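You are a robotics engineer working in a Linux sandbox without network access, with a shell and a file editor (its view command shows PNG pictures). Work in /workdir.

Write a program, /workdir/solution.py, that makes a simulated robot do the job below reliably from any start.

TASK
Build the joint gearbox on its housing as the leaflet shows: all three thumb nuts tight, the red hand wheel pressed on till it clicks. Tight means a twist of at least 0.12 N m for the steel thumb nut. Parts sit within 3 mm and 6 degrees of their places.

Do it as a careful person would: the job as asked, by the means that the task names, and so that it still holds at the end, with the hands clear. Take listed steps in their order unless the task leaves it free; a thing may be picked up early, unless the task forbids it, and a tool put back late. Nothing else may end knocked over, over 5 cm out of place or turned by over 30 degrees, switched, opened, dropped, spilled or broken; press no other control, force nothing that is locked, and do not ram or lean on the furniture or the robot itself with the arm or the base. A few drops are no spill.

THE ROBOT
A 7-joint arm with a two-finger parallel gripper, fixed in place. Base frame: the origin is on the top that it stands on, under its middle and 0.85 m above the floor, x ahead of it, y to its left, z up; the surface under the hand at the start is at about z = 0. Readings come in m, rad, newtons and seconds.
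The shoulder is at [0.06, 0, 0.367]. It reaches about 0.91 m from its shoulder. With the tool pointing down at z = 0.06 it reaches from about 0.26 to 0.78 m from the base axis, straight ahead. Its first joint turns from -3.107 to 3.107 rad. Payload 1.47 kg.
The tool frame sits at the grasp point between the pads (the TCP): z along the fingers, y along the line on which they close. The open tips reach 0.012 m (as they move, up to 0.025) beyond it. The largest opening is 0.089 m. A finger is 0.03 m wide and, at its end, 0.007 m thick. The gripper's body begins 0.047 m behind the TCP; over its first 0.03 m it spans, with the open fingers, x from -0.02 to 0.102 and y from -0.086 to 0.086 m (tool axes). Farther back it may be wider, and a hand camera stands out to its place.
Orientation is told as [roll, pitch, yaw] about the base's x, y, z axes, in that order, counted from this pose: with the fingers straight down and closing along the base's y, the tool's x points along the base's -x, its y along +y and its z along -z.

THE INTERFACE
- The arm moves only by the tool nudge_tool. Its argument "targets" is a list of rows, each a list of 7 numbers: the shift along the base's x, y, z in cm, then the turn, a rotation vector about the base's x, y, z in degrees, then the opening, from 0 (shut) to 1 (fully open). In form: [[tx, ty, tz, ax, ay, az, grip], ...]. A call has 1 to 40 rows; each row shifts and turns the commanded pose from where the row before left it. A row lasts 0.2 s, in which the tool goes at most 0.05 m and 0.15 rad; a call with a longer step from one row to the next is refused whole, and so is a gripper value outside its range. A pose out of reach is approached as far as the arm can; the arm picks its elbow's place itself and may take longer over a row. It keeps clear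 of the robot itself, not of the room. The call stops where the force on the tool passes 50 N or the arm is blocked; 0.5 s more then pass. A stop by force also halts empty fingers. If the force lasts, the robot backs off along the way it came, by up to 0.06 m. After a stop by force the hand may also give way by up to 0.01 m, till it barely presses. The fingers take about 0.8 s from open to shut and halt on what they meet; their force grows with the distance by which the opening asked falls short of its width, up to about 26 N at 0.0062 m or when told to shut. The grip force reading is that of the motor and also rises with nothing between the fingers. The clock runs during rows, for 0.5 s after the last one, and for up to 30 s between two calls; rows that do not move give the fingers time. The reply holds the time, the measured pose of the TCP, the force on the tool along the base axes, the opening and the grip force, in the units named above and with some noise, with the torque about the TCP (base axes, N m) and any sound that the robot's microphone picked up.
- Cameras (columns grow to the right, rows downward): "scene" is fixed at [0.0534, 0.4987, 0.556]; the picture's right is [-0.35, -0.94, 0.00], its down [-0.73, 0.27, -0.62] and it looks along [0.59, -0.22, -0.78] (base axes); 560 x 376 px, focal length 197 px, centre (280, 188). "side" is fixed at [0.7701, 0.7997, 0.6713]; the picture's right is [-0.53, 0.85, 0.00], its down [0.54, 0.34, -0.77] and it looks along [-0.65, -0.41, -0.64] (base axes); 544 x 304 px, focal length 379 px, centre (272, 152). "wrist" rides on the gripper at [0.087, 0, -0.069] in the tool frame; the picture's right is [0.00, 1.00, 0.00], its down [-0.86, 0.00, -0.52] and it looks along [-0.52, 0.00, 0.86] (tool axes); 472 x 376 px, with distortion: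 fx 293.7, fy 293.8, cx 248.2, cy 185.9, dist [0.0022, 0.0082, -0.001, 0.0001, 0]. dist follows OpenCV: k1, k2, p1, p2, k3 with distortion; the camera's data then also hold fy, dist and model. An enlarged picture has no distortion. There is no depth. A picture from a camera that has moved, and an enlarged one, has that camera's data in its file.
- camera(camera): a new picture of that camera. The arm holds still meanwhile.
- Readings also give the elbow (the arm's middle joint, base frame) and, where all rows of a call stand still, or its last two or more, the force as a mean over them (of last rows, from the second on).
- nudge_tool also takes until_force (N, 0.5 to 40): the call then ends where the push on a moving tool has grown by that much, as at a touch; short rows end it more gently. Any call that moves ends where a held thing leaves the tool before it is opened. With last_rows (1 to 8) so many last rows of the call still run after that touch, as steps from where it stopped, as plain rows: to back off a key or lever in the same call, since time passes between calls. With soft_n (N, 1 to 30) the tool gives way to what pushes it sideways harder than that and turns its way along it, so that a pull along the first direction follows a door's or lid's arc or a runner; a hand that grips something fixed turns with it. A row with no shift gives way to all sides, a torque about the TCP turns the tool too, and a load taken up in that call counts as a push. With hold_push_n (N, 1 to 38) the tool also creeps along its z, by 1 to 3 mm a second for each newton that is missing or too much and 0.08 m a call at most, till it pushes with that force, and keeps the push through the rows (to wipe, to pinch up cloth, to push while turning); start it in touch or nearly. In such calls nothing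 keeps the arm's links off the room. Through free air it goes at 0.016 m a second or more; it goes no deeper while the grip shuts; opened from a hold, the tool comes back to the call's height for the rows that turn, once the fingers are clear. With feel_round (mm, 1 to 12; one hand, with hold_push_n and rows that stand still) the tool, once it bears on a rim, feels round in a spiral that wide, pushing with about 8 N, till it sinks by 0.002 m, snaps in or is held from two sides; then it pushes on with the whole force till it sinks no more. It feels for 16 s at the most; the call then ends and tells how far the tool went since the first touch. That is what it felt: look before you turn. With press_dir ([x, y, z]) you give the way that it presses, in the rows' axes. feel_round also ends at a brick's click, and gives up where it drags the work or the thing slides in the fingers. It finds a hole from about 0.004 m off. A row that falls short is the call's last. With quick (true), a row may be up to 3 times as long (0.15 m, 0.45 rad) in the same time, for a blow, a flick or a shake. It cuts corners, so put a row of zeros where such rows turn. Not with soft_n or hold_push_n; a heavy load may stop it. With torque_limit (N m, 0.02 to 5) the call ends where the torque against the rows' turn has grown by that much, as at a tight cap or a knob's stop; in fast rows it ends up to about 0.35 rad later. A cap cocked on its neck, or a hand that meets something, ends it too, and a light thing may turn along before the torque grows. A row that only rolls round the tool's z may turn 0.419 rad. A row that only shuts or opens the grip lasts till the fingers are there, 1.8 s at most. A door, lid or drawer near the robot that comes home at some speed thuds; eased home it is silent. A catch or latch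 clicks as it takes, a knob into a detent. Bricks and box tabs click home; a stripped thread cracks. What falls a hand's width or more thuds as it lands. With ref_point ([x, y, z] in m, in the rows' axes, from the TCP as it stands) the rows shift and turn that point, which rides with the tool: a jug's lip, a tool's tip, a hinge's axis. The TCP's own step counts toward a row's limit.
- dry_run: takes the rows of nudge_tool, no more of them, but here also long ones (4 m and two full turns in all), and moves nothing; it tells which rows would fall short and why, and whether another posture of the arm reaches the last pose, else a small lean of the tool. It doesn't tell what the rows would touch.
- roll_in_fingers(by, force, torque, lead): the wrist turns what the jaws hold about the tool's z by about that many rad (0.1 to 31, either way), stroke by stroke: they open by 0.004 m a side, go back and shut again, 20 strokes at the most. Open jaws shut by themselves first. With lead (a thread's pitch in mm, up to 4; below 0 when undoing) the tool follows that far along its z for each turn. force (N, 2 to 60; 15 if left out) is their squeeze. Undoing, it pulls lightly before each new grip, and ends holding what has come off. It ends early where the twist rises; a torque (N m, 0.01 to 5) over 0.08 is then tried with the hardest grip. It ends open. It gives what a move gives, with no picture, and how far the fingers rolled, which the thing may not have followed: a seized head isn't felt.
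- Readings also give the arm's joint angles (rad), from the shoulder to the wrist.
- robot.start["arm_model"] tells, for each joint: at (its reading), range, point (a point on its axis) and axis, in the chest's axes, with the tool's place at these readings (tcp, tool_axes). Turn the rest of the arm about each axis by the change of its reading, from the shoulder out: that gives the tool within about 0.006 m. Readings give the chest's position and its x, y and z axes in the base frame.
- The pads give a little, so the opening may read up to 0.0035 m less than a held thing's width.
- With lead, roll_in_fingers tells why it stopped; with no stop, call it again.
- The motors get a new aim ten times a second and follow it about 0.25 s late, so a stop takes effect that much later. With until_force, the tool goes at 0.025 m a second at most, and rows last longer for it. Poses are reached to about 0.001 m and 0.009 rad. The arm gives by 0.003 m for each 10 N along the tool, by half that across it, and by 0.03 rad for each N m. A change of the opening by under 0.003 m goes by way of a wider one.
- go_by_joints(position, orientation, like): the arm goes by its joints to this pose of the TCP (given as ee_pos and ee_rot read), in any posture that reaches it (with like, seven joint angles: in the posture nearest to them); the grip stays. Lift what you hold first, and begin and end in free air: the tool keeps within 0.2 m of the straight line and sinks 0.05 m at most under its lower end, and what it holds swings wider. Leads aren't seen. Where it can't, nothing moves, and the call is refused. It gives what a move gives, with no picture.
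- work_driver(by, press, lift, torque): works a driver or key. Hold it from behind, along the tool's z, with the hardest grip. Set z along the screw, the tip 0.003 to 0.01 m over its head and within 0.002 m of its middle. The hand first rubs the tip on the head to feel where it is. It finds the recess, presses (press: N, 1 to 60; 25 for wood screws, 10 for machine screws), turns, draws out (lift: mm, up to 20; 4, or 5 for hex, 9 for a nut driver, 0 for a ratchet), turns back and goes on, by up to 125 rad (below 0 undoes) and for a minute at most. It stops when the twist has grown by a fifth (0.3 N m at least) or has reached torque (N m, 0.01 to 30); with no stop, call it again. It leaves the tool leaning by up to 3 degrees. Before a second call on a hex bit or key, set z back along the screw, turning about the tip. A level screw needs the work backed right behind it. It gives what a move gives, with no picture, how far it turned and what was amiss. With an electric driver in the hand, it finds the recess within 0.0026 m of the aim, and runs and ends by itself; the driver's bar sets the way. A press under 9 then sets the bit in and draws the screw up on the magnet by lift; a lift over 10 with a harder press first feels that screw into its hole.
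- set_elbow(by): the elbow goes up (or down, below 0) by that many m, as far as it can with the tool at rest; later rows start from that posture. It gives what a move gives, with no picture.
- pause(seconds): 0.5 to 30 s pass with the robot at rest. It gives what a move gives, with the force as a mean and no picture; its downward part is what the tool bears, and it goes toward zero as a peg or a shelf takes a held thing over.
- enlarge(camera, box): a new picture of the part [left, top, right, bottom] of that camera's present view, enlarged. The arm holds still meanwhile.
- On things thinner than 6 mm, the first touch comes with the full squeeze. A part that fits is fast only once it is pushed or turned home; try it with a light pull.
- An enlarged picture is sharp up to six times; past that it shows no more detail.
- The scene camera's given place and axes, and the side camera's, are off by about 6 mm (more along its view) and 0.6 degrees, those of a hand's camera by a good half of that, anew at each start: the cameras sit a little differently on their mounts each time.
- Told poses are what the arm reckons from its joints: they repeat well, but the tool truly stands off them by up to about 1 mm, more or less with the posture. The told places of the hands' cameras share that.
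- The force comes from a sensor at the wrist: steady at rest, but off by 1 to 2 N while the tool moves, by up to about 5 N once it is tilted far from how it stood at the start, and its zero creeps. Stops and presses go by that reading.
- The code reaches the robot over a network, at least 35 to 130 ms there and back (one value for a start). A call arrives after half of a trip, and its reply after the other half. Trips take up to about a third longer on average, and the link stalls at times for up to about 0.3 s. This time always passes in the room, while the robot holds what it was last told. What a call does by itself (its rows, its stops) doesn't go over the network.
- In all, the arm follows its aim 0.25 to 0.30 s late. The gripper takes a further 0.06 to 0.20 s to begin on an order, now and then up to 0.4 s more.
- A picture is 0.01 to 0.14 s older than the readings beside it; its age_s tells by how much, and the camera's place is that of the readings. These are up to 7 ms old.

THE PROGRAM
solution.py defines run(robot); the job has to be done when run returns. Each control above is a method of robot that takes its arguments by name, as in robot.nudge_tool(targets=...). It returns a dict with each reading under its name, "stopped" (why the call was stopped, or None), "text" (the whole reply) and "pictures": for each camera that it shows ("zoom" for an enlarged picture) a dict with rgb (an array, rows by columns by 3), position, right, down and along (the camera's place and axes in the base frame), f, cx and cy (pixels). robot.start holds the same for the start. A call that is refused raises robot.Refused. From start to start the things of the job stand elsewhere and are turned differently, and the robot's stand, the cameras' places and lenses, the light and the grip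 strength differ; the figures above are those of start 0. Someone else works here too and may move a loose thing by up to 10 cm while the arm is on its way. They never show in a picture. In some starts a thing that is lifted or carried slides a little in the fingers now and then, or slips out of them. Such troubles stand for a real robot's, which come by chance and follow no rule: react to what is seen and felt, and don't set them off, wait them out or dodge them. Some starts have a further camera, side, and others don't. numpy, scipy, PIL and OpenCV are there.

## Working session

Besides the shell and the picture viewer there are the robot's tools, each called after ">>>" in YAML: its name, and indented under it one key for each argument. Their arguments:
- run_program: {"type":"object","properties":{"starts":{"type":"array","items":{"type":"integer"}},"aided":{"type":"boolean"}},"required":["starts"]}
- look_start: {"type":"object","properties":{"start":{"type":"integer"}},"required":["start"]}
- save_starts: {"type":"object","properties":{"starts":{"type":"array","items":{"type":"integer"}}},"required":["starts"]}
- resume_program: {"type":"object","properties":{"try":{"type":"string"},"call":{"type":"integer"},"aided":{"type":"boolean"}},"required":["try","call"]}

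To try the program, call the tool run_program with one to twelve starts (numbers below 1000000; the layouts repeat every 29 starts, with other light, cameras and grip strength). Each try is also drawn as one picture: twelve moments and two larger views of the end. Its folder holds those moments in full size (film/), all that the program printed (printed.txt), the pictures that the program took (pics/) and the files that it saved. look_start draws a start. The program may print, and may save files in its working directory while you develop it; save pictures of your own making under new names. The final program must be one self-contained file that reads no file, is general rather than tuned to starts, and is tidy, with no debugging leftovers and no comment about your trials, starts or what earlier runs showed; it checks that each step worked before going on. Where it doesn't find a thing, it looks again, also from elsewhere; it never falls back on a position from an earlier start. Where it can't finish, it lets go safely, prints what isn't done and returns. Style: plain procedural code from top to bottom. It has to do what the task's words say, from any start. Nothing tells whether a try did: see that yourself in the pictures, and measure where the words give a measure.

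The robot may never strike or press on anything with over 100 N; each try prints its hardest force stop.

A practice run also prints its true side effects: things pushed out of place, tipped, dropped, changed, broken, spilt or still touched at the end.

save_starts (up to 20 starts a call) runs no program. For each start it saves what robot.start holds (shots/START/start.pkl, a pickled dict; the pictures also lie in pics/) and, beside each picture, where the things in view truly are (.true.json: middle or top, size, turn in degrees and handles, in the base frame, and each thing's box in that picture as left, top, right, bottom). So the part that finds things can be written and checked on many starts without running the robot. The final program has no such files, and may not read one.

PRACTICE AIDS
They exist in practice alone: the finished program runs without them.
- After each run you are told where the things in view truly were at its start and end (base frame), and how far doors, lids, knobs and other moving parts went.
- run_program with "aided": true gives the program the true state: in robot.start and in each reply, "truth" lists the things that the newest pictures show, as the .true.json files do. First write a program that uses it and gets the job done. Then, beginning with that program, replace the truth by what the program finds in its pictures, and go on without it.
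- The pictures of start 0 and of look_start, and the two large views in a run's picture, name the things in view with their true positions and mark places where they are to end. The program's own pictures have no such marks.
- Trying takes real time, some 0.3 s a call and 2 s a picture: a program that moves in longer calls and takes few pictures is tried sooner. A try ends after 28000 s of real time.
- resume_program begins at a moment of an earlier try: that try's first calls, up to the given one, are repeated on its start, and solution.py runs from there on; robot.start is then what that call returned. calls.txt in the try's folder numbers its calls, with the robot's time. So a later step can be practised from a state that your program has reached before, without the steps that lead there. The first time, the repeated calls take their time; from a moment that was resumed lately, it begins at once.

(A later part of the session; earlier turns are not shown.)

>>> run_program:
  starts: [29,33,37,51,45,40,43,46,48,49,54,57]

```text
start 29: the program ran to its end; ended at 1627 s after 1090 calls; force stops 0; side effects: none; picture: runs/011_start29/film.png
truly, at the start (base frame, m): red cam shaft middle [0.388, 0.296, 0.045], turned -44.0 degrees; ball bearing middle [0.283, 0.294, 0.024], turned 93.0 degrees; brass roller middle [0.121, 0.697, 0.01], turned -115.0 degrees; brass roller middle [0.345, 0.567, 0.028], turned -163.0 degrees; brass roller middle [0.087, 0.552, 0.01], turned -173.0 degrees; brass roller middle [0.237, 0.543, 0.028], turned 63.0 degrees; brass roller middle [0.115, 0.652, 0.01], turned 97.0 degrees; brass roller middle [0.169, 0.355, 0.028], turned -169.0 degrees; brass roller middle [0.16, 0.713, 0.028], turned 23.0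 degrees; brass roller middle [0.132, 0.416, 0.01], turned 150.0 degrees; brass roller middle [0.378, 0.492, 0.028], turned -43.0 degrees; blue lobed disc middle [0.197, 0.265, 0.028], turned -70.0 degrees; cover ring middle [0.32, 0.175, 0.03], turned -90.0 degrees; yellow output flange middle [0.195, 0.155, 0.037], turned -90.0 degrees; steel thumb nut middle [0.318, 0.737, 0.01], turned 0.0 degrees; steel thumb nut middle [0.21, 0.656, 0.025], turned -165.0 degrees
truly, at the end (base frame, m): red cam shaft middle [0.265, 0.413, 0.065], turned 96.0 degrees; ball bearing middle [0.265, 0.413, 0.044], turned 89.0 degrees; brass roller middle [0.274, 0.461, 0.048], turned -107.0 degrees; brass roller middle [0.305, 0.376, 0.048], turned -178.0 degrees; brass roller middle [0.317, 0.409, 0.048], turned 138.0 degrees; brass roller middle [0.239, 0.364, 0.048], turned 60.0 degrees; brass roller middle [0.238, 0.455, 0.048], turned 95.0 degrees; brass roller middle [0.216, 0.392, 0.048], turned -153.0 degrees; brass roller middle [0.305, 0.443, 0.048], turned -9.0 degrees; brass roller middle [0.215, 0.427, 0.048], turned 128.0 degrees; brass roller middle [0.274, 0.358, 0.048], turned -36.0 degrees; blue lobed disc middle [0.265, 0.412, 0.048], turned -98.0 degrees; cover ring middle [0.264, 0.41, 0.062], turned -50.0 degrees; yellow output flange middle [0.195, 0.241, 0.037], turned -84.0 degrees; steel thumb nut middle [0.239, 0.455, 0.073], turned 169.0 degrees; steel thumb nut middle [0.239, 0.365, 0.073], turned 177.0 degrees
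Not done: flange, wheel

start 33: the program ran to its end; ended at 1096 s after 904 calls; force stops 0; side effects: none; picture: runs/011_start33/film.png
truly, at the start (base frame, m): red cam shaft middle [0.424, 0.453, 0.009], turned 87.0 degrees; ball bearing middle [0.357, 0.187, 0.024], turned -113.0 degrees; brass roller middle [0.107, 0.65, 0.01], turned 44.0 degrees; brass roller middle [0.126, 0.433, 0.007], turned 89.0 degrees; brass roller middle [0.152, 0.341, 0.028], turned 1.0 degrees; brass roller middle [0.148, 0.493, 0.028], turned -15.0 degrees; brass roller middle [0.182, 0.405, 0.028], turned -84.0 degrees; brass roller middle [0.252, 0.454, 0.028], turned 14.0 degrees; brass roller middle [0.178, 0.634, 0.007], turned -164.0 degrees; brass roller middle [0.328, 0.637, 0.01], turned 58.0 degrees; brass roller middle [0.281, 0.639, 0.01], turned -133.0 degrees; blue lobed disc middle [0.197, 0.165, 0.028], turned -70.0 degrees; cover ring middle [0.32, 0.075, 0.03], turned -90.0 degrees; yellow output flange middle [0.195, 0.055, 0.037], turned -90.0 degrees; steel thumb nut middle [0.428, 0.557, 0.007], turned -154.0 degrees; steel thumb nut middle [0.3, 0.575, 0.025], turned -172.0 degrees
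truly, at the end (base frame, m): red cam shaft middle [0.269, 0.31, 0.065], turned -1.0 degrees; ball bearing middle [0.269, 0.31, 0.044], turned -98.0 degrees; brass roller middle [0.274, 0.361, 0.048], turned 28.0 degrees; brass roller middle [0.239, 0.355, 0.048], turned 139.0 degrees; brass roller middle [0.239, 0.265, 0.048], turned -15.0 degrees; brass roller middle [0.216, 0.327, 0.048], turned -18.0 degrees; brass roller middle [0.216, 0.292, 0.048], turned -80.0 degrees; brass roller middle [0.275, 0.259, 0.048], turned 4.0 degrees; brass roller middle [0.305, 0.343, 0.048], turned 23.0 degrees; brass roller middle [0.317, 0.31, 0.048], turned 71.0 degrees; brass roller middle [0.305, 0.276, 0.048], turned -116.0 degrees; blue lobed disc middle [0.268, 0.309, 0.048], turned -180.0 degrees; cover ring middle [0.266, 0.31, 0.062], turned -50.0 degrees; yellow output flange middle [0.265, 0.31, 0.059], turned -90.0 degrees; steel thumb nut middle [0.317, 0.31, 0.073], turned -154.0 degrees; steel thumb nut middle [0.239, 0.355, 0.073], turned -172.0 degrees
The gearbox is built.

start 37: the program ran to its end; ended at 1118 s after 832 calls; force stops 0; side effects: none; picture: runs/011_start37/film.png
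truly, at the start (base frame, m): red cam shaft middle [0.078, 0.675, 0.027], turned 134.0 degrees; ball bearing middle [0.407, 0.434, 0.016], turned 93.0 degrees; brass roller middle [0.365, 0.705, 0.028], turned 147.0 degrees; brass roller middle [0.082, 0.575, 0.01], turned -29.0 degrees; brass roller middle [0.167, 0.756, 0.01], turned 117.0 degrees; brass roller middle [0.128, 0.555, 0.01], turned 133.0 degrees; brass roller middle [0.387, 0.348, 0.028], turned -152.0 degrees; brass roller middle [0.126, 0.478, 0.007], turned 89.0 degrees; brass roller middle [0.419, 0.691, 0.01], turned -89.0 degrees; brass roller middle [0.104, 0.475, 0.01], turned -36.0 degrees; blue lobed disc middle [0.076, 0.318, 0.01], turned 130.0 degrees; cover ring middle [0.32, 0.175, 0.03], turned -90.0 degrees; yellow output flange middle [0.195, 0.155, 0.037], turned -90.0 degrees; steel thumb nut middle [0.381, 0.524, 0.025], turned -16.0 degrees; steel thumb nut middle [0.248, 0.734, 0.007], turned 50.0 degrees; steel thumb nut middle [0.104, 0.702, 0.01], turned 133.0 degrees
truly, at the end (base frame, m): red cam shaft middle [0.268, 0.411, 0.065], turned 22.0 degrees; ball bearing middle [0.268, 0.411, 0.044], turned 151.0 degrees; brass roller middle [0.216, 0.428, 0.048], turned 42.0 degrees; brass roller middle [0.305, 0.376, 0.048], turned -59.0 degrees; brass roller middle [0.305, 0.443, 0.048], turned 149.0 degrees; brass roller middle [0.274, 0.461, 0.048], turned 126.0 degrees; brass roller middle [0.216, 0.392, 0.048], turned 0.0 degrees; brass roller middle [0.317, 0.41, 0.048], turned 20.0 degrees; brass roller middle [0.274, 0.358, 0.048], turned -59.0 degrees; blue lobed disc middle [0.267, 0.411, 0.048], turned 174.0 degrees; cover ring middle [0.266, 0.409, 0.062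], turned -50.0 degrees; yellow output flange middle [0.266, 0.41, 0.059], turned -99.0 degrees; steel thumb nut middle [0.239, 0.365, 0.073], turned -17.0 degrees; steel thumb nut middle [0.317, 0.41, 0.073], turned 128.0 degrees; steel thumb nut middle [0.239, 0.455, 0.073], turned -166.0 degrees; red hand wheel middle [0.265, 0.41, 0.088], turned -6.0 degrees
The gearbox is built.

start 51: the program ran to its end; ended at 1050 s after 846 calls; force stops 0; side effects: none; picture: runs/011_start51/film.png
truly, at the start (base frame, m): red cam shaft middle [0.377, 0.351, 0.045], turned -140.0 degrees; ball bearing middle [0.131, 0.424, 0.016], turned -73.0 degrees; brass roller middle [0.247, 0.66, 0.028], turned -97.0 degrees; brass roller middle [0.169, 0.34, 0.028], turned 58.0 degrees; brass roller middle [0.412, 0.368, 0.01], turned -6.0 degrees; brass roller middle [0.175, 0.683, 0.01], turned -35.0 degrees; brass roller middle [0.179, 0.556, 0.028], turned -74.0 degrees; brass roller middle [0.124, 0.465, 0.01], turned 162.0 degrees; brass roller middle [0.123, 0.631, 0.01], turned 101.0 degrees; brass roller middle [0.363, 0.692, 0.007], turned 21.0 degrees; blue lobed disc middle [0.197, 0.215, 0.028], turned -70.0 degrees; cover ring middle [0.32, 0.125, 0.03], turned -90.0 degrees; yellow output flange middle [0.195, 0.105, 0.037], turned -90.0 degrees; steel thumb nut middle [0.261, 0.514, 0.025], turned 23.0 degrees; steel thumb nut middle [0.391, 0.694, 0.007], turned -170.0 degrees; steel thumb nut middle [0.38, 0.246, 0.025], turned 32.0 degrees
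truly, at the end (base frame, m): red cam shaft middle [0.269, 0.36, 0.065], turned -3.0 degrees; ball bearing middle [0.268, 0.36, 0.044], turned -126.0 degrees; brass roller middle [0.317, 0.36, 0.048], turned -119.0 degrees; brass roller middle [0.239, 0.315, 0.048], turned 118.0 degrees; brass roller middle [0.216, 0.342, 0.048], turned 18.0 degrees; brass roller middle [0.305, 0.393, 0.048], turned -62.0 degrees; brass roller middle [0.216, 0.378, 0.048], turned -90.0 degrees; brass roller middle [0.305, 0.327, 0.048], turned 133.0 degrees; brass roller middle [0.239, 0.405, 0.048], turned 107.0 degrees; brass roller middle [0.274, 0.411, 0.048], turned -149.0 degrees; blue lobed disc middle [0.268, 0.36, 0.048], turned -90.0 degrees; cover ring middle [0.265, 0.36, 0.062], turned -50.0 degrees; yellow output flange middle [0.266, 0.36, 0.059], turned -90.0 degrees; steel thumb nut middle [0.239, 0.315, 0.073], turned 31.0 degrees; steel thumb nut middle [0.239, 0.405, 0.073], turned -132.0 degrees; steel thumb nut middle [0.317, 0.36, 0.073], turned 47.0 degrees
The gearbox is built.

start 45: the program crashed; ended at 4 s after 3 calls; force stops 0; side effects: none; picture: runs/011_start45/film.png
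truly, at the start (base frame, m): red cam shaft middle [0.33, 0.104, 0.045], turned 15.0 degrees; ball bearing middle [0.184, 0.067, 0.006], turned -7.0 degrees; brass roller middle [0.583, 0.359, 0.01], turned -1.0 degrees; brass roller middle [0.614, 0.195, 0.028], turned -169.0 degrees; brass roller middle [0.588, 0.163, 0.028], turned 70.0 degrees; brass roller middle [0.558, 0.138, 0.028], turned -166.0 degrees; brass roller middle [0.266, 0.14, 0.01], turned -15.0 degrees; brass roller middle [0.432, 0.255, 0.007], turned -135.0 degrees; brass roller middle [0.646, 0.221, 0.028], turned -171.0 degrees; brass roller middle [0.508, 0.067, 0.028], turned 94.0 degrees; brass roller middle [0.343, -0.097, 0.028], turned 56.0 degrees; blue lobed disc middle [0.256, -0.023, 0.028], turned -115.0 degrees; cover ring middle [0.279, -0.173, 0.03], turned -135.0 degrees; yellow output flange middle [0.177, -0.099, 0.037], turned -135.0 degrees; steel thumb nut middle [0.635, 0.34, 0.007], turned -158.0 degrees; steel thumb nut middle [0.592, 0.115, 0.025], turned -138.0 degrees
truly, at the end (base frame, m): red cam shaft middle [0.33, 0.104, 0.045], turned 15.0 degrees; ball bearing middle [0.184, 0.067, 0.006], turned -7.0 degrees; brass roller middle [0.583, 0.359, 0.01], turned -1.0 degrees; brass roller middle [0.614, 0.195, 0.028], turned -169.0 degrees; brass roller middle [0.588, 0.163, 0.028], turned 70.0 degrees; brass roller middle [0.558, 0.138, 0.028], turned -166.0 degrees; brass roller middle [0.266, 0.14, 0.01], turned -15.0 degrees; brass roller middle [0.432, 0.255, 0.007], turned -135.0 degrees; brass roller middle [0.646, 0.221, 0.028], turned -171.0 degrees; brass roller middle [0.508, 0.067, 0.028], turned 94.0 degrees; brass roller middle [0.343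, -0.097, 0.028], turned 56.0 degrees; blue lobed disc middle [0.256, -0.023, 0.028], turned -115.0 degrees; cover ring middle [0.279, -0.173, 0.03], turned -135.0 degrees; yellow output flange middle [0.177, -0.099, 0.037], turned -135.0 degrees; steel thumb nut middle [0.635, 0.34, 0.007], turned -158.0 degrees; steel thumb nut middle [0.592, 0.115, 0.025], turned -138.0 degrees
Traceback (most recent call last):
  File "solution.py", line 1873, in run
    if survey() or survey():
       ~~~~~~^^
  File "solution.py", line 1425, in survey
    if fit_board(views) < 0.45:
       ~~~~~~~~~^^^^^^^
  File "solution.py", line 1092, in fit_board
    wood = np.vstack([log_colours(sample(view["rgb"], project(view, wood[None])[0]))[0, shows(view, wood)]
ValueError: need at least one array to concatenate

start 40: the program ran to its end; ended at 831 s after 855 calls; force stops 0; side effects: none; picture: runs/011_start40/film.png
truly, at the start (base frame, m): red cam shaft middle [0.343, 0.542, 0.045], turned 42.0 degrees; ball bearing middle [0.369, 0.443, 0.024], turned 93.0 degrees; brass roller middle [0.1, 0.609, 0.01], turned -58.0 degrees; brass roller middle [0.109, 0.357, 0.01], turned -141.0 degrees; brass roller middle [0.299, 0.425, 0.028], turned -155.0 degrees; brass roller middle [0.41, 0.392, 0.01], turned 132.0 degrees; brass roller middle [0.109, 0.657, 0.01], turned -30.0 degrees; brass roller middle [0.131, 0.389, 0.01], turned 87.0 degrees; brass roller middle [0.265, 0.635, 0.007], turned -180.0 degrees; brass roller middle [0.332, 0.64, 0.01], turned 153.0 degrees; brass roller middle [0.304, 0.166, 0.028], turned 18.0 degrees; blue lobed disc middle [0.125, 0.278, 0.024], turned -94.0 degrees; cover ring middle [0.32, 0.075, 0.03], turned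 -90.0 degrees; yellow output flange middle [0.195, 0.055, 0.037], turned -90.0 degrees; steel thumb nut middle [0.187, 0.575, 0.025], turned -116.0 degrees; steel thumb nut middle [0.366, 0.388, 0.025], turned -89.0 degrees
truly, at the end (base frame, m): red cam shaft middle [0.268, 0.31, 0.065], turned 2.0 degrees; ball bearing middle [0.268, 0.31, 0.044], turned 96.0 degrees; brass roller middle [0.317, 0.31, 0.048], turned -74.0 degrees; brass roller middle [0.274, 0.259, 0.048], turned -161.0 degrees; brass roller middle [0.239, 0.265, 0.048], turned -126.0 degrees; brass roller middle [0.305, 0.276, 0.048], turned 142.0 degrees; brass roller middle [0.274, 0.362, 0.048], turned -56.0 degrees; brass roller middle [0.216, 0.328, 0.048], turned 72.0 degrees; brass roller middle [0.265, 0.635, 0.007], turned -180.0 degrees; brass roller middle [0.239, 0.355, 0.048], turned -162.0 degrees; brass roller middle [0.216, 0.292, 0.048], turned 48.0 degrees; blue lobed disc middle [0.268, 0.31, 0.048], turned 180.0 degrees; cover ring middle [0.32, 0.075, 0.03], turned -90.0 degrees; yellow output flange middle [0.195, 0.055, 0.037], turned -90.0 degrees; steel thumb nut middle [0.187, 0.575, 0.025], turned -116.0 degrees; steel thumb nut middle [0.366, 0.388, 0.025], turned -89.0 degrees
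Not done: roller, ring, nut, nut, nut, flange, wheel

start 43: the program ran to its end; ended at 1526 s after 978 calls; force stops 0; side effects: none; picture: runs/011_start43/film.png
truly, at the start (base frame, m): red cam shaft middle [0.418, 0.494, 0.009], turned 85.0 degrees; ball bearing middle [0.385, 0.343, 0.024], turned 95.0 degrees; brass roller middle [0.339, 0.741, 0.01], turned -103.0 degrees; brass roller middle [0.408, 0.627, 0.01], turned 36.0 degrees; brass roller middle [0.254, 0.269, 0.028], turned 170.0 degrees; brass roller middle [0.155, 0.567, 0.028], turned -21.0 degrees; brass roller middle [0.099, 0.506, 0.01], turned 55.0 degrees; brass roller middle [0.288, 0.302, 0.028], turned 121.0 degrees; brass roller middle [0.157, 0.45, 0.028], turned -87.0 degrees; brass roller middle [0.088, 0.446, 0.01], turned -150.0 degrees; brass roller middle [0.112, 0.654, 0.01], turned -54.0 degrees; blue lobed disc middle [0.108, 0.36, 0.021], turned -172.0 degrees; cover ring middle [0.32, 0.175, 0.03], turned -90.0 degrees; yellow output flange middle [0.195, 0.155, 0.037], turned -90.0 degrees; steel thumb nut middle [0.117, 0.741, 0.007], turned 9.0 degrees; steel thumb nut middle [0.215, 0.736, 0.007], turned -30.0 degrees
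truly, at the end (base frame, m): red cam shaft middle [0.267, 0.412, 0.065], turned 58.0 degrees; ball bearing middle [0.267, 0.411, 0.044], turned 110.0 degrees; brass roller middle [0.274, 0.461, 0.048], turned -53.0 degrees; brass roller middle [0.239, 0.455, 0.048], turned 52.0 degrees; brass roller middle [0.216, 0.392, 0.048], turned -162.0 degrees; brass roller middle [0.216, 0.427, 0.048], turned -31.0 degrees; brass roller middle [0.317, 0.409, 0.048], turned 34.0 degrees; brass roller middle [0.239, 0.365, 0.048], turned 129.0 degrees; brass roller middle [0.274, 0.359, 0.048], turned -118.0 degrees; brass roller middle [0.304, 0.376, 0.048], turned 180.0 degrees; brass roller middle [0.305, 0.443, 0.048], turned -97.0 degrees; blue lobed disc middle [0.267, 0.411, 0.048], turned 180.0 degrees; cover ring middle [0.265, 0.409, 0.062], turned -50.0 degrees; yellow output flange middle [0.195, 0.24, 0.037], turned -159.0 degrees; steel thumb nut middle [0.239, 0.455, 0.073], turned -21.0 degrees; steel thumb nut middle [0.239, 0.364, 0.073], turned 55.0 degrees
Not done: flange, wheel

start 46: the program ran to its end; ended at 960 s after 783 calls; force stops 0; side effects: none; picture: runs/011_start46/film.png
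truly, at the start (base frame, m): red cam shaft middle [0.173, 0.682, 0.027], turned 92.0 degrees; ball bearing middle [0.08, 0.275, 0.006], turned -167.0 degrees; brass roller middle [0.403, 0.388, 0.01], turned 173.0 degrees; brass roller middle [0.12, 0.454, 0.01], turned 87.0 degrees; brass roller middle [0.425, 0.679, 0.01], turned 117.0 degrees; brass roller middle [0.378, 0.464, 0.028], turned -26.0 degrees; brass roller middle [0.307, 0.688, 0.01], turned -70.0 degrees; brass roller middle [0.303, 0.547, 0.028], turned -29.0 degrees; brass roller middle [0.37, 0.691, 0.01], turned -53.0 degrees; brass roller middle [0.239, 0.664, 0.028], turned -155.0 degrees; brass roller middle [0.267, 0.498, 0.028], turned 105.0 degrees; blue lobed disc middle [0.129, 0.38, 0.025], turned 0.0 degrees; cover ring middle [0.32, 0.125, 0.03], turned -90.0 degrees; yellow output flange middle [0.195, 0.105, 0.037], turned -90.0 degrees; steel thumb nut middle [0.402, 0.612, 0.007], turned 11.0 degrees; steel thumb nut middle [0.124, 0.699, 0.007], turned 162.0 degrees
truly, at the end (base frame, m): red cam shaft middle [0.269, 0.36, 0.065], turned -6.0 degrees; ball bearing middle [0.269, 0.36, 0.044], turned 165.0 degrees; brass roller middle [0.274, 0.31, 0.048], turned -172.0 degrees; brass roller middle [0.305, 0.327, 0.048], turned 51.0 degrees; brass roller middle [0.275, 0.412, 0.048], turned 28.0 degrees; brass roller middle [0.217, 0.342, 0.048], turned -24.0 degrees; brass roller middle [0.24, 0.406, 0.048], turned 166.0 degrees; brass roller middle [0.217, 0.379, 0.048], turned -24.0 degrees; brass roller middle [0.305, 0.394, 0.048], turned 81.0 degrees; brass roller middle [0.318, 0.361, 0.048], turned -169.0 degrees; brass roller middle [0.24, 0.316, 0.048], turned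 117.0 degrees; blue lobed disc middle [0.268, 0.36, 0.048], turned -87.0 degrees; cover ring middle [0.265, 0.361, 0.062], turned -50.0 degrees; yellow output flange middle [0.266, 0.36, 0.059], turned -85.0 degrees; steel thumb nut middle [0.24, 0.406, 0.073], turned -123.0 degrees; steel thumb nut middle [0.318, 0.361, 0.073], turned 132.0 degrees
The gearbox is built.

start 48: the program ran to its end; ended at 1125 s after 909 calls; force stops 0; side effects: none; picture: runs/011_start48/film.png
truly, at the start (base frame, m): red cam shaft middle [0.108, 0.574, 0.027], turned 114.0 degrees; ball bearing middle [0.192, 0.468, 0.024], turned -10.0 degrees; brass roller middle [0.175, 0.689, 0.01], turned 22.0 degrees; brass roller middle [0.27, 0.512, 0.028], turned -61.0 degrees; brass roller middle [0.101, 0.51, 0.01], turned -151.0 degrees; brass roller middle [0.159, 0.561, 0.028], turned 75.0 degrees; brass roller middle [0.34, 0.653, 0.028], turned -166.0 degrees; brass roller middle [0.398, 0.576, 0.01], turned -98.0 degrees; brass roller middle [0.38, 0.364, 0.028], turned 74.0 degrees; brass roller middle [0.154, 0.511, 0.028], turned 22.0 degrees; brass roller middle [0.402, 0.446, 0.01], turned -97.0 degrees; blue lobed disc middle [0.105, 0.392, 0.02], turned 150.0 degrees; cover ring middle [0.32, 0.125, 0.03], turned -90.0 degrees; yellow output flange middle [0.195, 0.105, 0.037], turned -90.0 degrees; steel thumb nut middle [0.276, 0.644, 0.025], turned 86.0 degrees; steel thumb nut middle [0.318, 0.467, 0.025], turned -15.0 degrees
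truly, at the end (base frame, m): red cam shaft middle [0.269, 0.361, 0.065], turned 27.0 degrees; ball bearing middle [0.268, 0.361, 0.044], turned -38.0 degrees; brass roller middle [0.274, 0.411, 0.048], turned -5.0 degrees; brass roller middle [0.275, 0.308, 0.048], turned -72.0 degrees; brass roller middle [0.216, 0.377, 0.048], turned -164.0 degrees; brass roller middle [0.305, 0.393, 0.048], turned 132.0 degrees; brass roller middle [0.317, 0.36, 0.048], turned 168.0 degrees; brass roller middle [0.239, 0.404, 0.048], turned 21.0 degrees; brass roller middle [0.24, 0.314, 0.048], turned 84.0 degrees; brass roller middle [0.306, 0.326, 0.048], turned 28.0 degrees; brass roller middle [0.216, 0.342, 0.048], turned 88.0 degrees; blue lobed disc middle [0.268, 0.36, 0.048], turned 89.0 degrees; cover ring middle [0.266, 0.359, 0.062], turned -50.0 degrees; yellow output flange middle [0.266, 0.359, 0.059], turned -88.0 degrees; steel thumb nut middle [0.317, 0.36, 0.073], turned 72.0 degrees; steel thumb nut middle [0.239, 0.315, 0.073], turned -15.0 degrees
The gearbox is built.

start 49: the program ran to its end; ended at 728 s after 809 calls; force stops 0; side effects: none; picture: runs/011_start49/film.png
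truly, at the start (base frame, m): red cam shaft middle [0.186, 0.759, 0.009], turned 4.0 degrees; ball bearing middle [0.378, 0.307, 0.024], turned 170.0 degrees; brass roller middle [0.077, 0.678, 0.01], turned 160.0 degrees; brass roller middle [0.402, 0.732, 0.01], turned 152.0 degrees; brass roller middle [0.288, 0.279, 0.028], turned 140.0 degrees; brass roller middle [0.12, 0.406, 0.007], turned 91.0 degrees; brass roller middle [0.127, 0.696, 0.007], turned 89.0 degrees; brass roller middle [0.106, 0.755, 0.01], turned -106.0 degrees; brass roller middle [0.195, 0.677, 0.028], turned 79.0 degrees; brass roller middle [0.363, 0.644, 0.028], turned 103.0 degrees; brass roller middle [0.257, 0.633, 0.028], turned -54.0 degrees; blue lobed disc middle [0.197, 0.265, 0.028], turned -70.0 degrees; cover ring middle [0.32, 0.175, 0.03], turned -90.0 degrees; yellow output flange middle [0.195, 0.155, 0.037], turned -90.0 degrees; steel thumb nut middle [0.31, 0.664, 0.025], turned 8.0 degrees; steel thumb nut middle [0.209, 0.525, 0.025], turned -153.0 degrees
truly, at the end (base frame, m): red cam shaft middle [0.269, 0.41, 0.065], turned -2.0 degrees; ball bearing middle [0.268, 0.41, 0.044], turned -174.0 degrees; brass roller middle [0.076, 0.695, 0.01], turned -144.0 degrees; brass roller middle [0.402, 0.732, 0.01], turned 152.0 degrees; brass roller middle [0.239, 0.365, 0.048], turned 141.0 degrees; brass roller middle [0.216, 0.427, 0.048], turned 173.0 degrees; brass roller middle [0.127, 0.696, 0.007], turned 89.0 degrees; brass roller middle [0.106, 0.755, 0.01], turned -106.0 degrees; brass roller middle [0.305, 0.377, 0.048], turned 46.0 degrees; brass roller middle [0.216, 0.392, 0.048], turned 106.0 degrees; brass roller middle [0.274, 0.358, 0.048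], turned -68.0 degrees; blue lobed disc middle [0.268, 0.41, 0.048], turned -90.0 degrees; cover ring middle [0.32, 0.175, 0.03], turned -90.0 degrees; yellow output flange middle [0.195, 0.155, 0.037], turned -90.0 degrees; steel thumb nut middle [0.31, 0.664, 0.025], turned 8.0 degrees; steel thumb nut middle [0.209, 0.525, 0.025], turned -153.0 degrees
Not done: roller, roller, roller, roller, ring, nut, nut, nut, flange, wheel

start 54: the program ran to its end; ended at 1666 s after 1146 calls; force stops 0; side effects: none; picture: runs/011_start54/film.png
truly, at the start (base frame, m): red cam shaft middle [0.438, 0.49, 0.009], turned 76.0 degrees; ball bearing middle [0.287, 0.175, 0.024], turned -176.0 degrees; brass roller middle [0.272, 0.488, 0.028], turned 172.0 degrees; brass roller middle [0.16, 0.245, 0.028], turned -162.0 degrees; brass roller middle [0.143, 0.504, 0.028], turned 86.0 degrees; brass roller middle [0.414, 0.594, 0.01], turned -3.0 degrees; brass roller middle [0.154, 0.302, 0.028], turned -76.0 degrees; brass roller middle [0.132, 0.67, 0.01], turned 23.0 degrees; brass roller middle [0.411, 0.525, 0.01], turned 8.0 degrees; brass roller middle [0.078, 0.518, 0.01], turned -58.0 degrees; brass roller middle [0.366, 0.407, 0.028], turned 12.0 degrees; blue lobed disc middle [0.197, 0.165, 0.028], turned -70.0 degrees; cover ring middle [0.32, 0.075, 0.03], turned -90.0 degrees; yellow output flange middle [0.195, 0.055, 0.037], turned -90.0 degrees; steel thumb nut middle [0.085, 0.478, 0.007], turned 21.0 degrees; steel thumb nut middle [0.377, 0.499, 0.025], turned 103.0 degrees
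truly, at the end (base frame, m): red cam shaft middle [0.266, 0.312, 0.065], turned 74.0 degrees; ball bearing middle [0.266, 0.312, 0.044], turned -166.0 degrees; brass roller middle [0.274, 0.259, 0.048], turned 155.0 degrees; brass roller middle [0.216, 0.328, 0.048], turned -87.0 degrees; brass roller middle [0.305, 0.276, 0.048], turned 47.0 degrees; brass roller middle [0.274, 0.361, 0.048], turned 6.0 degrees; brass roller middle [0.239, 0.265, 0.048], turned -93.0 degrees; brass roller middle [0.305, 0.343, 0.048], turned 3.0 degrees; brass roller middle [0.239, 0.355, 0.048], turned 4.0 degrees; brass roller middle [0.317, 0.31, 0.048], turned -101.0 degrees; brass roller middle [0.216, 0.292, 0.048], turned 18.0 degrees; blue lobed disc middle [0.267, 0.311, 0.048], turned -93.0 degrees; cover ring middle [0.265, 0.31, 0.062], turned -50.0 degrees; yellow output flange middle [0.336, 0.53, 0.037], turned -78.0 degrees; steel thumb nut middle [0.317, 0.31, 0.073], turned -9.0 degrees; steel thumb nut middle [0.239, 0.265, 0.073], turned 103.0 degrees
Not done: flange, wheel

start 57: the program ran to its end; ended at 717 s after 719 calls; force stops 0; side effects: none; picture: runs/011_start57/film.png
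truly, at the start (base frame, m): red cam shaft middle [0.115, 0.503, 0.027], turned 47.0 degrees; ball bearing middle [0.407, 0.527, 0.016], turned -87.0 degrees; brass roller middle [0.318, 0.727, 0.01], turned 135.0 degrees; brass roller middle [0.13, 0.619, 0.007], turned -89.0 degrees; brass roller middle [0.308, 0.548, 0.028], turned 67.0 degrees; brass roller middle [0.259, 0.734, 0.01], turned 56.0 degrees; brass roller middle [0.106, 0.626, 0.01], turned -139.0 degrees; brass roller middle [0.364, 0.339, 0.028], turned 117.0 degrees; brass roller middle [0.399, 0.669, 0.01], turned -121.0 degrees; brass roller middle [0.206, 0.684, 0.028], turned 81.0 degrees; brass roller middle [0.397, 0.633, 0.01], turned -60.0 degrees; blue lobed disc middle [0.197, 0.265, 0.028], turned -70.0 degrees; cover ring middle [0.32, 0.175, 0.03], turned -90.0 degrees; yellow output flange middle [0.195, 0.155, 0.037], turned -90.0 degrees; steel thumb nut middle [0.379, 0.426, 0.025], turned -87.0 degrees; steel thumb nut middle [0.352, 0.597, 0.025], turned -156.0 degrees
truly, at the end (base frame, m): red cam shaft middle [0.268, 0.41, 0.065], turned -7.0 degrees; ball bearing middle [0.268, 0.41, 0.044], turned 19.0 degrees; brass roller middle [0.24, 0.455, 0.048], turned 174.0 degrees; brass roller middle [0.13, 0.619, 0.007], turned -89.0 degrees; brass roller middle [0.274, 0.359, 0.048], turned 62.0 degrees; brass roller middle [0.259, 0.734, 0.01], turned 56.0 degrees; brass roller middle [0.216, 0.393, 0.048], turned -154.0 degrees; brass roller middle [0.239, 0.365, 0.048], turned 126.0 degrees; brass roller middle [0.216, 0.428, 0.048], turned -126.0 degrees; brass roller middle [0.206, 0.684, 0.028], turned 81.0 degrees; brass roller middle [0.305, 0.377, 0.048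], turned -106.0 degrees; blue lobed disc middle [0.268, 0.41, 0.048], turned 0.0 degrees; cover ring middle [0.32, 0.175, 0.03], turned -90.0 degrees; yellow output flange middle [0.195, 0.155, 0.037], turned -90.0 degrees; steel thumb nut middle [0.379, 0.426, 0.025], turned -87.0 degrees; steel thumb nut middle [0.352, 0.597, 0.025], turned -156.0 degrees
Not done: roller, roller, roller, ring, nut, nut, nut, flange, wheel
```

```bash
cd /workdir && ls && ls runs | tail -30 && wc -l dev/*.py solution.py
```

```text
__pycache__
build.sh
dev
fk.sh
lg.sh
lib0.py
mont.py
old
pics
runs
shots
solution.py
start0
007_start3
007_start6
008_start0
008_start1
008_start10
008_start12
008_start16
008_start21
008_start22
008_start23
008_start3
008_start4
008_start7
008_start8
009_start15
009_start2
009_start26
010_start15
011_start29
011_start33
011_start37
011_start40
011_start43
011_start45
011_start46
011_start48
011_start49
011_start51
011_start54
011_start57
   138 dev/a_core.py
    19 dev/a_head.py
    75 dev/a_sizes.py
   133 dev/b_core.py
    37 dev/base0.py
    79 dev/c_pics.py
   120 dev/d_fit.py
   112 dev/e_room.py
     4 dev/ed.py
    55 dev/env.py
     1 dev/env0.py
   116 dev/f_move.py
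    34 dev/fake.py
   102 dev/g_look.py
    83 dev/h_map.py
   263 dev/i_find.py
   269 dev/j_plan.py
   104 dev/k_survey.py
   406 dev/l_hand.py
    52 dev/t_calib.py
    28 dev/t_fake.py
    17 dev/t_find.py
    14 dev/t_plan.py
    47 dev/x_collect.py
    33 dev/x_nut.py
    33 dev/x_survey.py
    37 dev/z_dev.py
  1918 solution.py
  4329 total
```

```bash
cd /workdir && cat dev/a_head.py dev/a_sizes.py dev/b_core.py
```

```text
"""Builds the joint gearbox on its housing, in the order of the leaflet.

Lengths are in metres, angles in radians. A pose is a 4 x 4 matrix; a part's own frame has its origin in the middle
of its underside and z along its axis.
"""
from functools import lru_cache, reduce
import pickle, time  # DEV

import cv2
import numpy as np
from scipy import ndimage
from scipy.spatial import cKDTree
from scipy.spatial.transform import Rotation

MM = 0.001
DEG = np.pi / 180
X, Y, Z = np.eye(3)
TOOL_DOWN = np.diag([-1.0, 1.0, -1.0])
FULL_OPENING = 88.9 * MM

# A shape is made of rounds (x, y, radius, bottom, top); mouths (x, y, radius, height) are the rims on their faces.
# Grips (distance from the axis, width, bottom, top) are the places where the fingers may close on it.
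PINS = [(52 * np.cos(k * 40 * DEG), 52 * np.sin(k * 40 * DEG)) for k in range(9)]
STUDS = PINS[::3]
LEGS = [(29.5, 0), (0, 29.5), (-29.5, 0), (0, -29.5)]
SHAPES_MM = {
    "housing": {"rounds": [(0, 0, 65.5, -10, 0), (0, 0, 2.9, 0, 29)] + [(x, y, 2.8, 26, 40) for x, y in STUDS]
                + [(x, y, 3.5, 0, 26) for x, y in PINS],
                "mouths": [(0, 0, 2.2, 30)] + [(x, y, 2, 41) if (x, y) in STUDS else (x, y, 2.5, 27) for x, y in PINS]},
    "pegs": {"rounds": [(x, y, 3, 0, 23) for x in (-90, -45, 0) for y in (185, 230, 275)] + [(70, 125, 3, 0, 27)]},
    "shaft": {"rounds": [(3, 0, 10, 0, 12), (0, 0, 6, 12, 51.5)], "mouths": [(0, 0, 3.2, 0), (0, 0, 5, 53)],
              "grips": [(0, 12, 31, 51), (0, 12, 16, 36)]},
    "bearing": {"rounds": [(0, 0, 16, 0, 12)], "mouths": [(0, 0, r, z) for r in (14.4, 11.95, 10.2) for z in (0, 12)],
                "grips": [(0, 32, 0, 12)]},
    "disc": {"rounds": [(0, 0, 44.65, 0, 10), (0, 0, 20.5, 10, 20)],
             "mouths": [(0, 0, 16.2, 20)] + [(x, y, 7, 10) for x, y in LEGS], "grips": [(0, 41, 10, 20)]},
    "roller": {"rounds": [(0, 0, 7, 0, 20)], "mouths": [(0, 0, 3.8, 0), (0, 0, 3.8, 20)], "grips": [(0, 14, 0, 20)]},
    "ring": {"rounds": [(0, 0, 64, 0, 8)], "mouths": [(0, 0, 39.75, 8)] + [(x, y, 4, 8) for x, y in PINS],
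             "grips": [(50.3, 27.4, 0, 8), (-50.3, 27.4, 0, 8)],
             "solid": [(51.9 * np.cos(k * 10 * DEG), 51.9 * np.sin(k * 10 * DEG), 12.3, 0, 8) for k in range(36)]},
    "nut": {"rounds": [(0, 0, 7, 0, 4), (0, 0, 10.8, 4, 14)], "mouths": [(0, 0, 3.3, 0), (0, 0, 3.3, 14)],
            "grips": [(0, 21.6, 4, 14)]},
    "flange": {"rounds": [(0, 0, 36, 18, 26), (0, 0, 14, 26, 38)] + [(x, y, 3.5, 0, 18) for x, y in LEGS],
               "mouths": [(0, 0, 6.3, 38)], "grips": [(0, 28, 26, 38), (0, 72, 18, 26)]},
    "wheel": {"rounds": [(0, 0, 16.5, 0, 18)], "mouths": [(0, 0, 6.2, 0)], "grips": [(0, 33, 0, 18)]},
}
SHAPES = {kind: {key: np.array(sizes) * MM for key, sizes in shape.items()} for kind, shape in SHAPES_MM.items()}
COUNTS = {"disc": 1, "flange": 1, "ring": 1, "wheel": 1, "shaft": 1, "roller": 9, "nut": 3, "bearing": 1}
REPEATS = {"shaft": 360 * DEG, "disc": 90 * DEG, "ring": 40 * DEG, "flange": 90 * DEG}  # the others are round
TWO_FACED = ("bearing", "roller")
GREY = ("bearing", "ring")
FLAT = ("disc", "flange", "ring")
LEVEL = [0.01, 0.01, 0.01, 1e-5, 1e-5, 0.5]  # the slack of a fit that keeps a part's axis as it is
CAM = 3 * MM  # how far the shaft's cam is off its axis
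DISC_RADIUS = SHAPES["disc"]["rounds"][0, 2]
DISC_LOBES = np.array([-2.96, -0.26, 0]) * MM
BOARD_HALF = np.array([0.125, 0.31])
BOARD_TOP = 18 * MM
WOOD_TINT = np.array([0.17, 0.30])  # logarithms of red over green and of green over blue
PLATE_HALF = 75 * MM
FLOOR_RADIUS = 64 * MM
FLOOR_TOP = 38 * MM
# The board, the housing's plate with the strips round it, and the two sticks under the ring, in the board's frame.
BOARD_BOXES = np.array([[(-125, -310, -100), (125, 310, 18)], [(-84, -84, 0), (84, 84, 29)],
                        [(11, -302, 0), (20, -169, 26)], [(91, -302, 0), (100, -169, 26)]]) * MM

# The robot's own stand, in the base frame.
STAND_BOXES = np.array([[(-0.137, -0.131, 0.068), (0.139, 0.216, 0.102)]])
STAND_ROUNDS = np.array([(0, 0, 0.107, 0, 0.1), (0.06, 0, 0.066, 0.1, 0.3), (0.06, 0, 0.085, 0.27, 0.43),
                         (-0.1, 0.168, 0.05, 0.1, 1.0)])

# The map of the other things round the board.
MAP_CELL = 4 * MM
MAP_CORNER = np.array([-0.48, -0.66, 0])
MAP_CELLS = (240, 330, 120)
UNSEEN_HEIGHT = 0.31
EYE_HEIGHT = 0.46

PAD_HALF = 14.3 * MM
PAD_SETBACK = 0.9 * MM
ROW_TIME = 0.2
PLAY = 7 * MM        # the fingers open this much wider than the part
HOVER = 35 * MM      # the way on which the hand goes straight down and up
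STEEPEST = 73 * DEG  # the most that the hand leans
LYING = (90 * DEG, 90 * DEG)
SETTLING_TILTS = {"roller": 20, "nut": 22, "wheel": 25, "bearing": 25}  # degrees from which a part drops onto its face
TIGHT = 0.135        # the twist (N m) that a nut has to stand

# The leaflet's steps, with the heights of a part's underside over the housing's floor: where it meets what it goes
# onto, how far it slides by itself, and where it sits in the end.
HEIGHTS = {"shaft": (30, 0, 0), "bearing": (53, 0, 0), "disc": (53, 0, 0), "roller": (41, 0, 0), "ring": (53, 20, 20),
           "nut": (41, 34, 28), "flange": (35, 2, 2), "wheel": (53, 42, 41)}
# How far a part keeps outwards of its seat at some heights over it: the bearing clear of the shaft, a roller of the disc.
SWERVES = {"bearing": ((15, 21), (0, -2)), "roller": ((2, 7, 13, 17), (0, 0.6, 0.6, 0))}

arm = {}    # the robot, its model and its latest readings
world = {}  # what has been seen: board, housing, loose parts, built parts, other things


# ---------------------------------------------------------------- geometry

def unit(v):
    return v / np.maximum(np.linalg.norm(v, axis=-1, keepdims=True), 1e-12)


def turn(rotvec):
    return Rotation.from_rotvec(rotvec).as_matrix()


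def rotvec_of(matrix):
    return Rotation.from_matrix(matrix).as_rotvec()


def pose(position=(0, 0, 0), axes=np.eye(3)):
    result = np.eye(4)
    result[:3, :3], result[:3, 3] = axes, position
    return result


def spun(angle):
    return pose(axes=turn(Z * angle))


def shifted(frame, shift):
    return pose(frame[:3, 3] + shift, frame[:3, :3])


def inverse(frame):
    return pose(-frame[:3, :3].T @ frame[:3, 3], frame[:3, :3].T)


def apply(frame, points):
    return np.asarray(points) @ frame[:3, :3].T + frame[:3, 3]


def distance(a, b):
    return np.linalg.norm((b - a)[:3, 3])


def twist_between(a, b):
    """The rotation vector that turns pose a into pose b."""
    return rotvec_of(b[:3, :3] @ a[:3, :3].T)


def angle_between(a, b):
    return np.arccos(np.clip(unit(a) @ unit(b), -1, 1))


def turn_onto(a, b):
    """The smallest rotation that takes direction a to direction b."""
    axis = np.cross(a, b)
    if np.linalg.norm(axis) < 1e-9:
        axis = np.cross(a, X if abs(unit(a)[0]) < 0.9 else Y)
    return turn(unit(axis) * angle_between(a, b))


def heading(frame):
    return np.arctan2(frame[1, 0], frame[0, 0])


def radial(angles):
    return np.stack([np.cos(angles), np.sin(angles), np.zeros_like(angles)], -1)


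def around(count):
    return np.arange(count) * 2 * np.pi / count


def grid(*axes):
    return np.stack(np.meshgrid(*axes, indexing="ij"), -1)


# ---------------------------------------------------------------- kinematics

def forward(joints):
    """Tool poses, joint points and joint axes for an array of postures."""
    model = arm["model"]
    joints = np.atleast_2d(joints)
    axes_now = np.tile(np.eye(3), (len(joints), 1, 1))
    origin = np.tile(arm["chest"], (len(joints), 1))
    points, axes = [], []
    for k in range(7):
        point, axis = np.array(model["point"][k]), unit(np.array(model["axis"][k]))
        points.append(axes_now @ point + origin)
        axes.append(axes_now @ axis)
        cross = np.cross(np.eye(3), axis)
        change = (joints[:, k] - model["at"][k])[:, None, None]
        axes_now = axes_now @ (np.eye(3) + np.sin(change) * cross + (1 - np.cos(change)) * (cross @ cross))
        origin = points[-1] - axes_now @ point
    tool = np.tile(np.eye(4), (len(joints), 1, 1))
    tool[:, :3, :3] = axes_now @ np.array(model["tool_axes"]).T
    tool[:, :3, 3] = axes_now @ np.array(model["tcp"]) + origin
    return tool, np.stack(points, 1), np.stack(axes, 1)


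def solve_joints(tools, seeds, rounds=16):
    """Postures near the seeds that reach the tool poses with the elbow kept upright, and which of them do."""
    joints = np.array(seeds, float)
    low, high = np.array(arm["model"]["range"]).T + [[0.12], [-0.12]]
    low[3], low[6], high[6] = 0.65, -np.inf, np.inf
    free = [0, 1, 3, 4, 5, 6]
    for _ in range(rounds):
        now, points, axes = forward(joints)
        error = np.hstack([tools[:, :3, 3] - now[:, :3, 3],
                           0.3 * rotvec_of(tools[:, :3, :3] @ now[:, :3, :3].transpose(0, 2, 1))])
        if np.abs(error).max() < 0.02 * MM:
            break
        rates = np.concatenate([np.cross(axes, now[:, None, :3, 3] - points), 0.3 * axes], 2)[:, free]
        step = np.linalg.solve(rates @ rates.transpose(0, 2, 1) + 1e-4 * np.eye(6), rates @ error[..., None])[..., 0]
        joints[:, free] += step / np.maximum(1, np.abs(step).max(1, keepdims=True) / 0.4)
        joints = np.clip(joints, low, high)
    return joints, np.linalg.norm(error, axis=1) < 0.5 * MM


def postures(tools):
    """The usual posture for each tool pose, and whether it exists."""
    tools = np.asarray(tools)
    wrist = tools[:, :3, 3] - 0.25 * tools[:, :3, 2] - arm["chest"]
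    seeds = np.tile([0, 0.4, 0, 1.9, 0, 0.85, 0.0], (len(tools), 1))
    seeds[:, 0] = np.arctan2(wrist[:, 1], wrist[:, 0])
    rest = forward(seeds)[0][:, :3, :3].transpose(0, 2, 1) @ tools[:, :3, :3]
    seeds[:, 6] = np.arctan2(rest[:, 1, 0] - rest[:, 0, 1], rest[:, 0, 0] + rest[:, 1, 1])
    joints, reached = solve_joints(tools, seeds)
    joints[:, 6] = (joints[:, 6] + np.pi) % (2 * np.pi) - np.pi
    return joints, reached & (joints[:, 3] < 2.98) & (np.abs(joints[:, 6]) < arm["model"]["range"][6][1] - 0.15)
```

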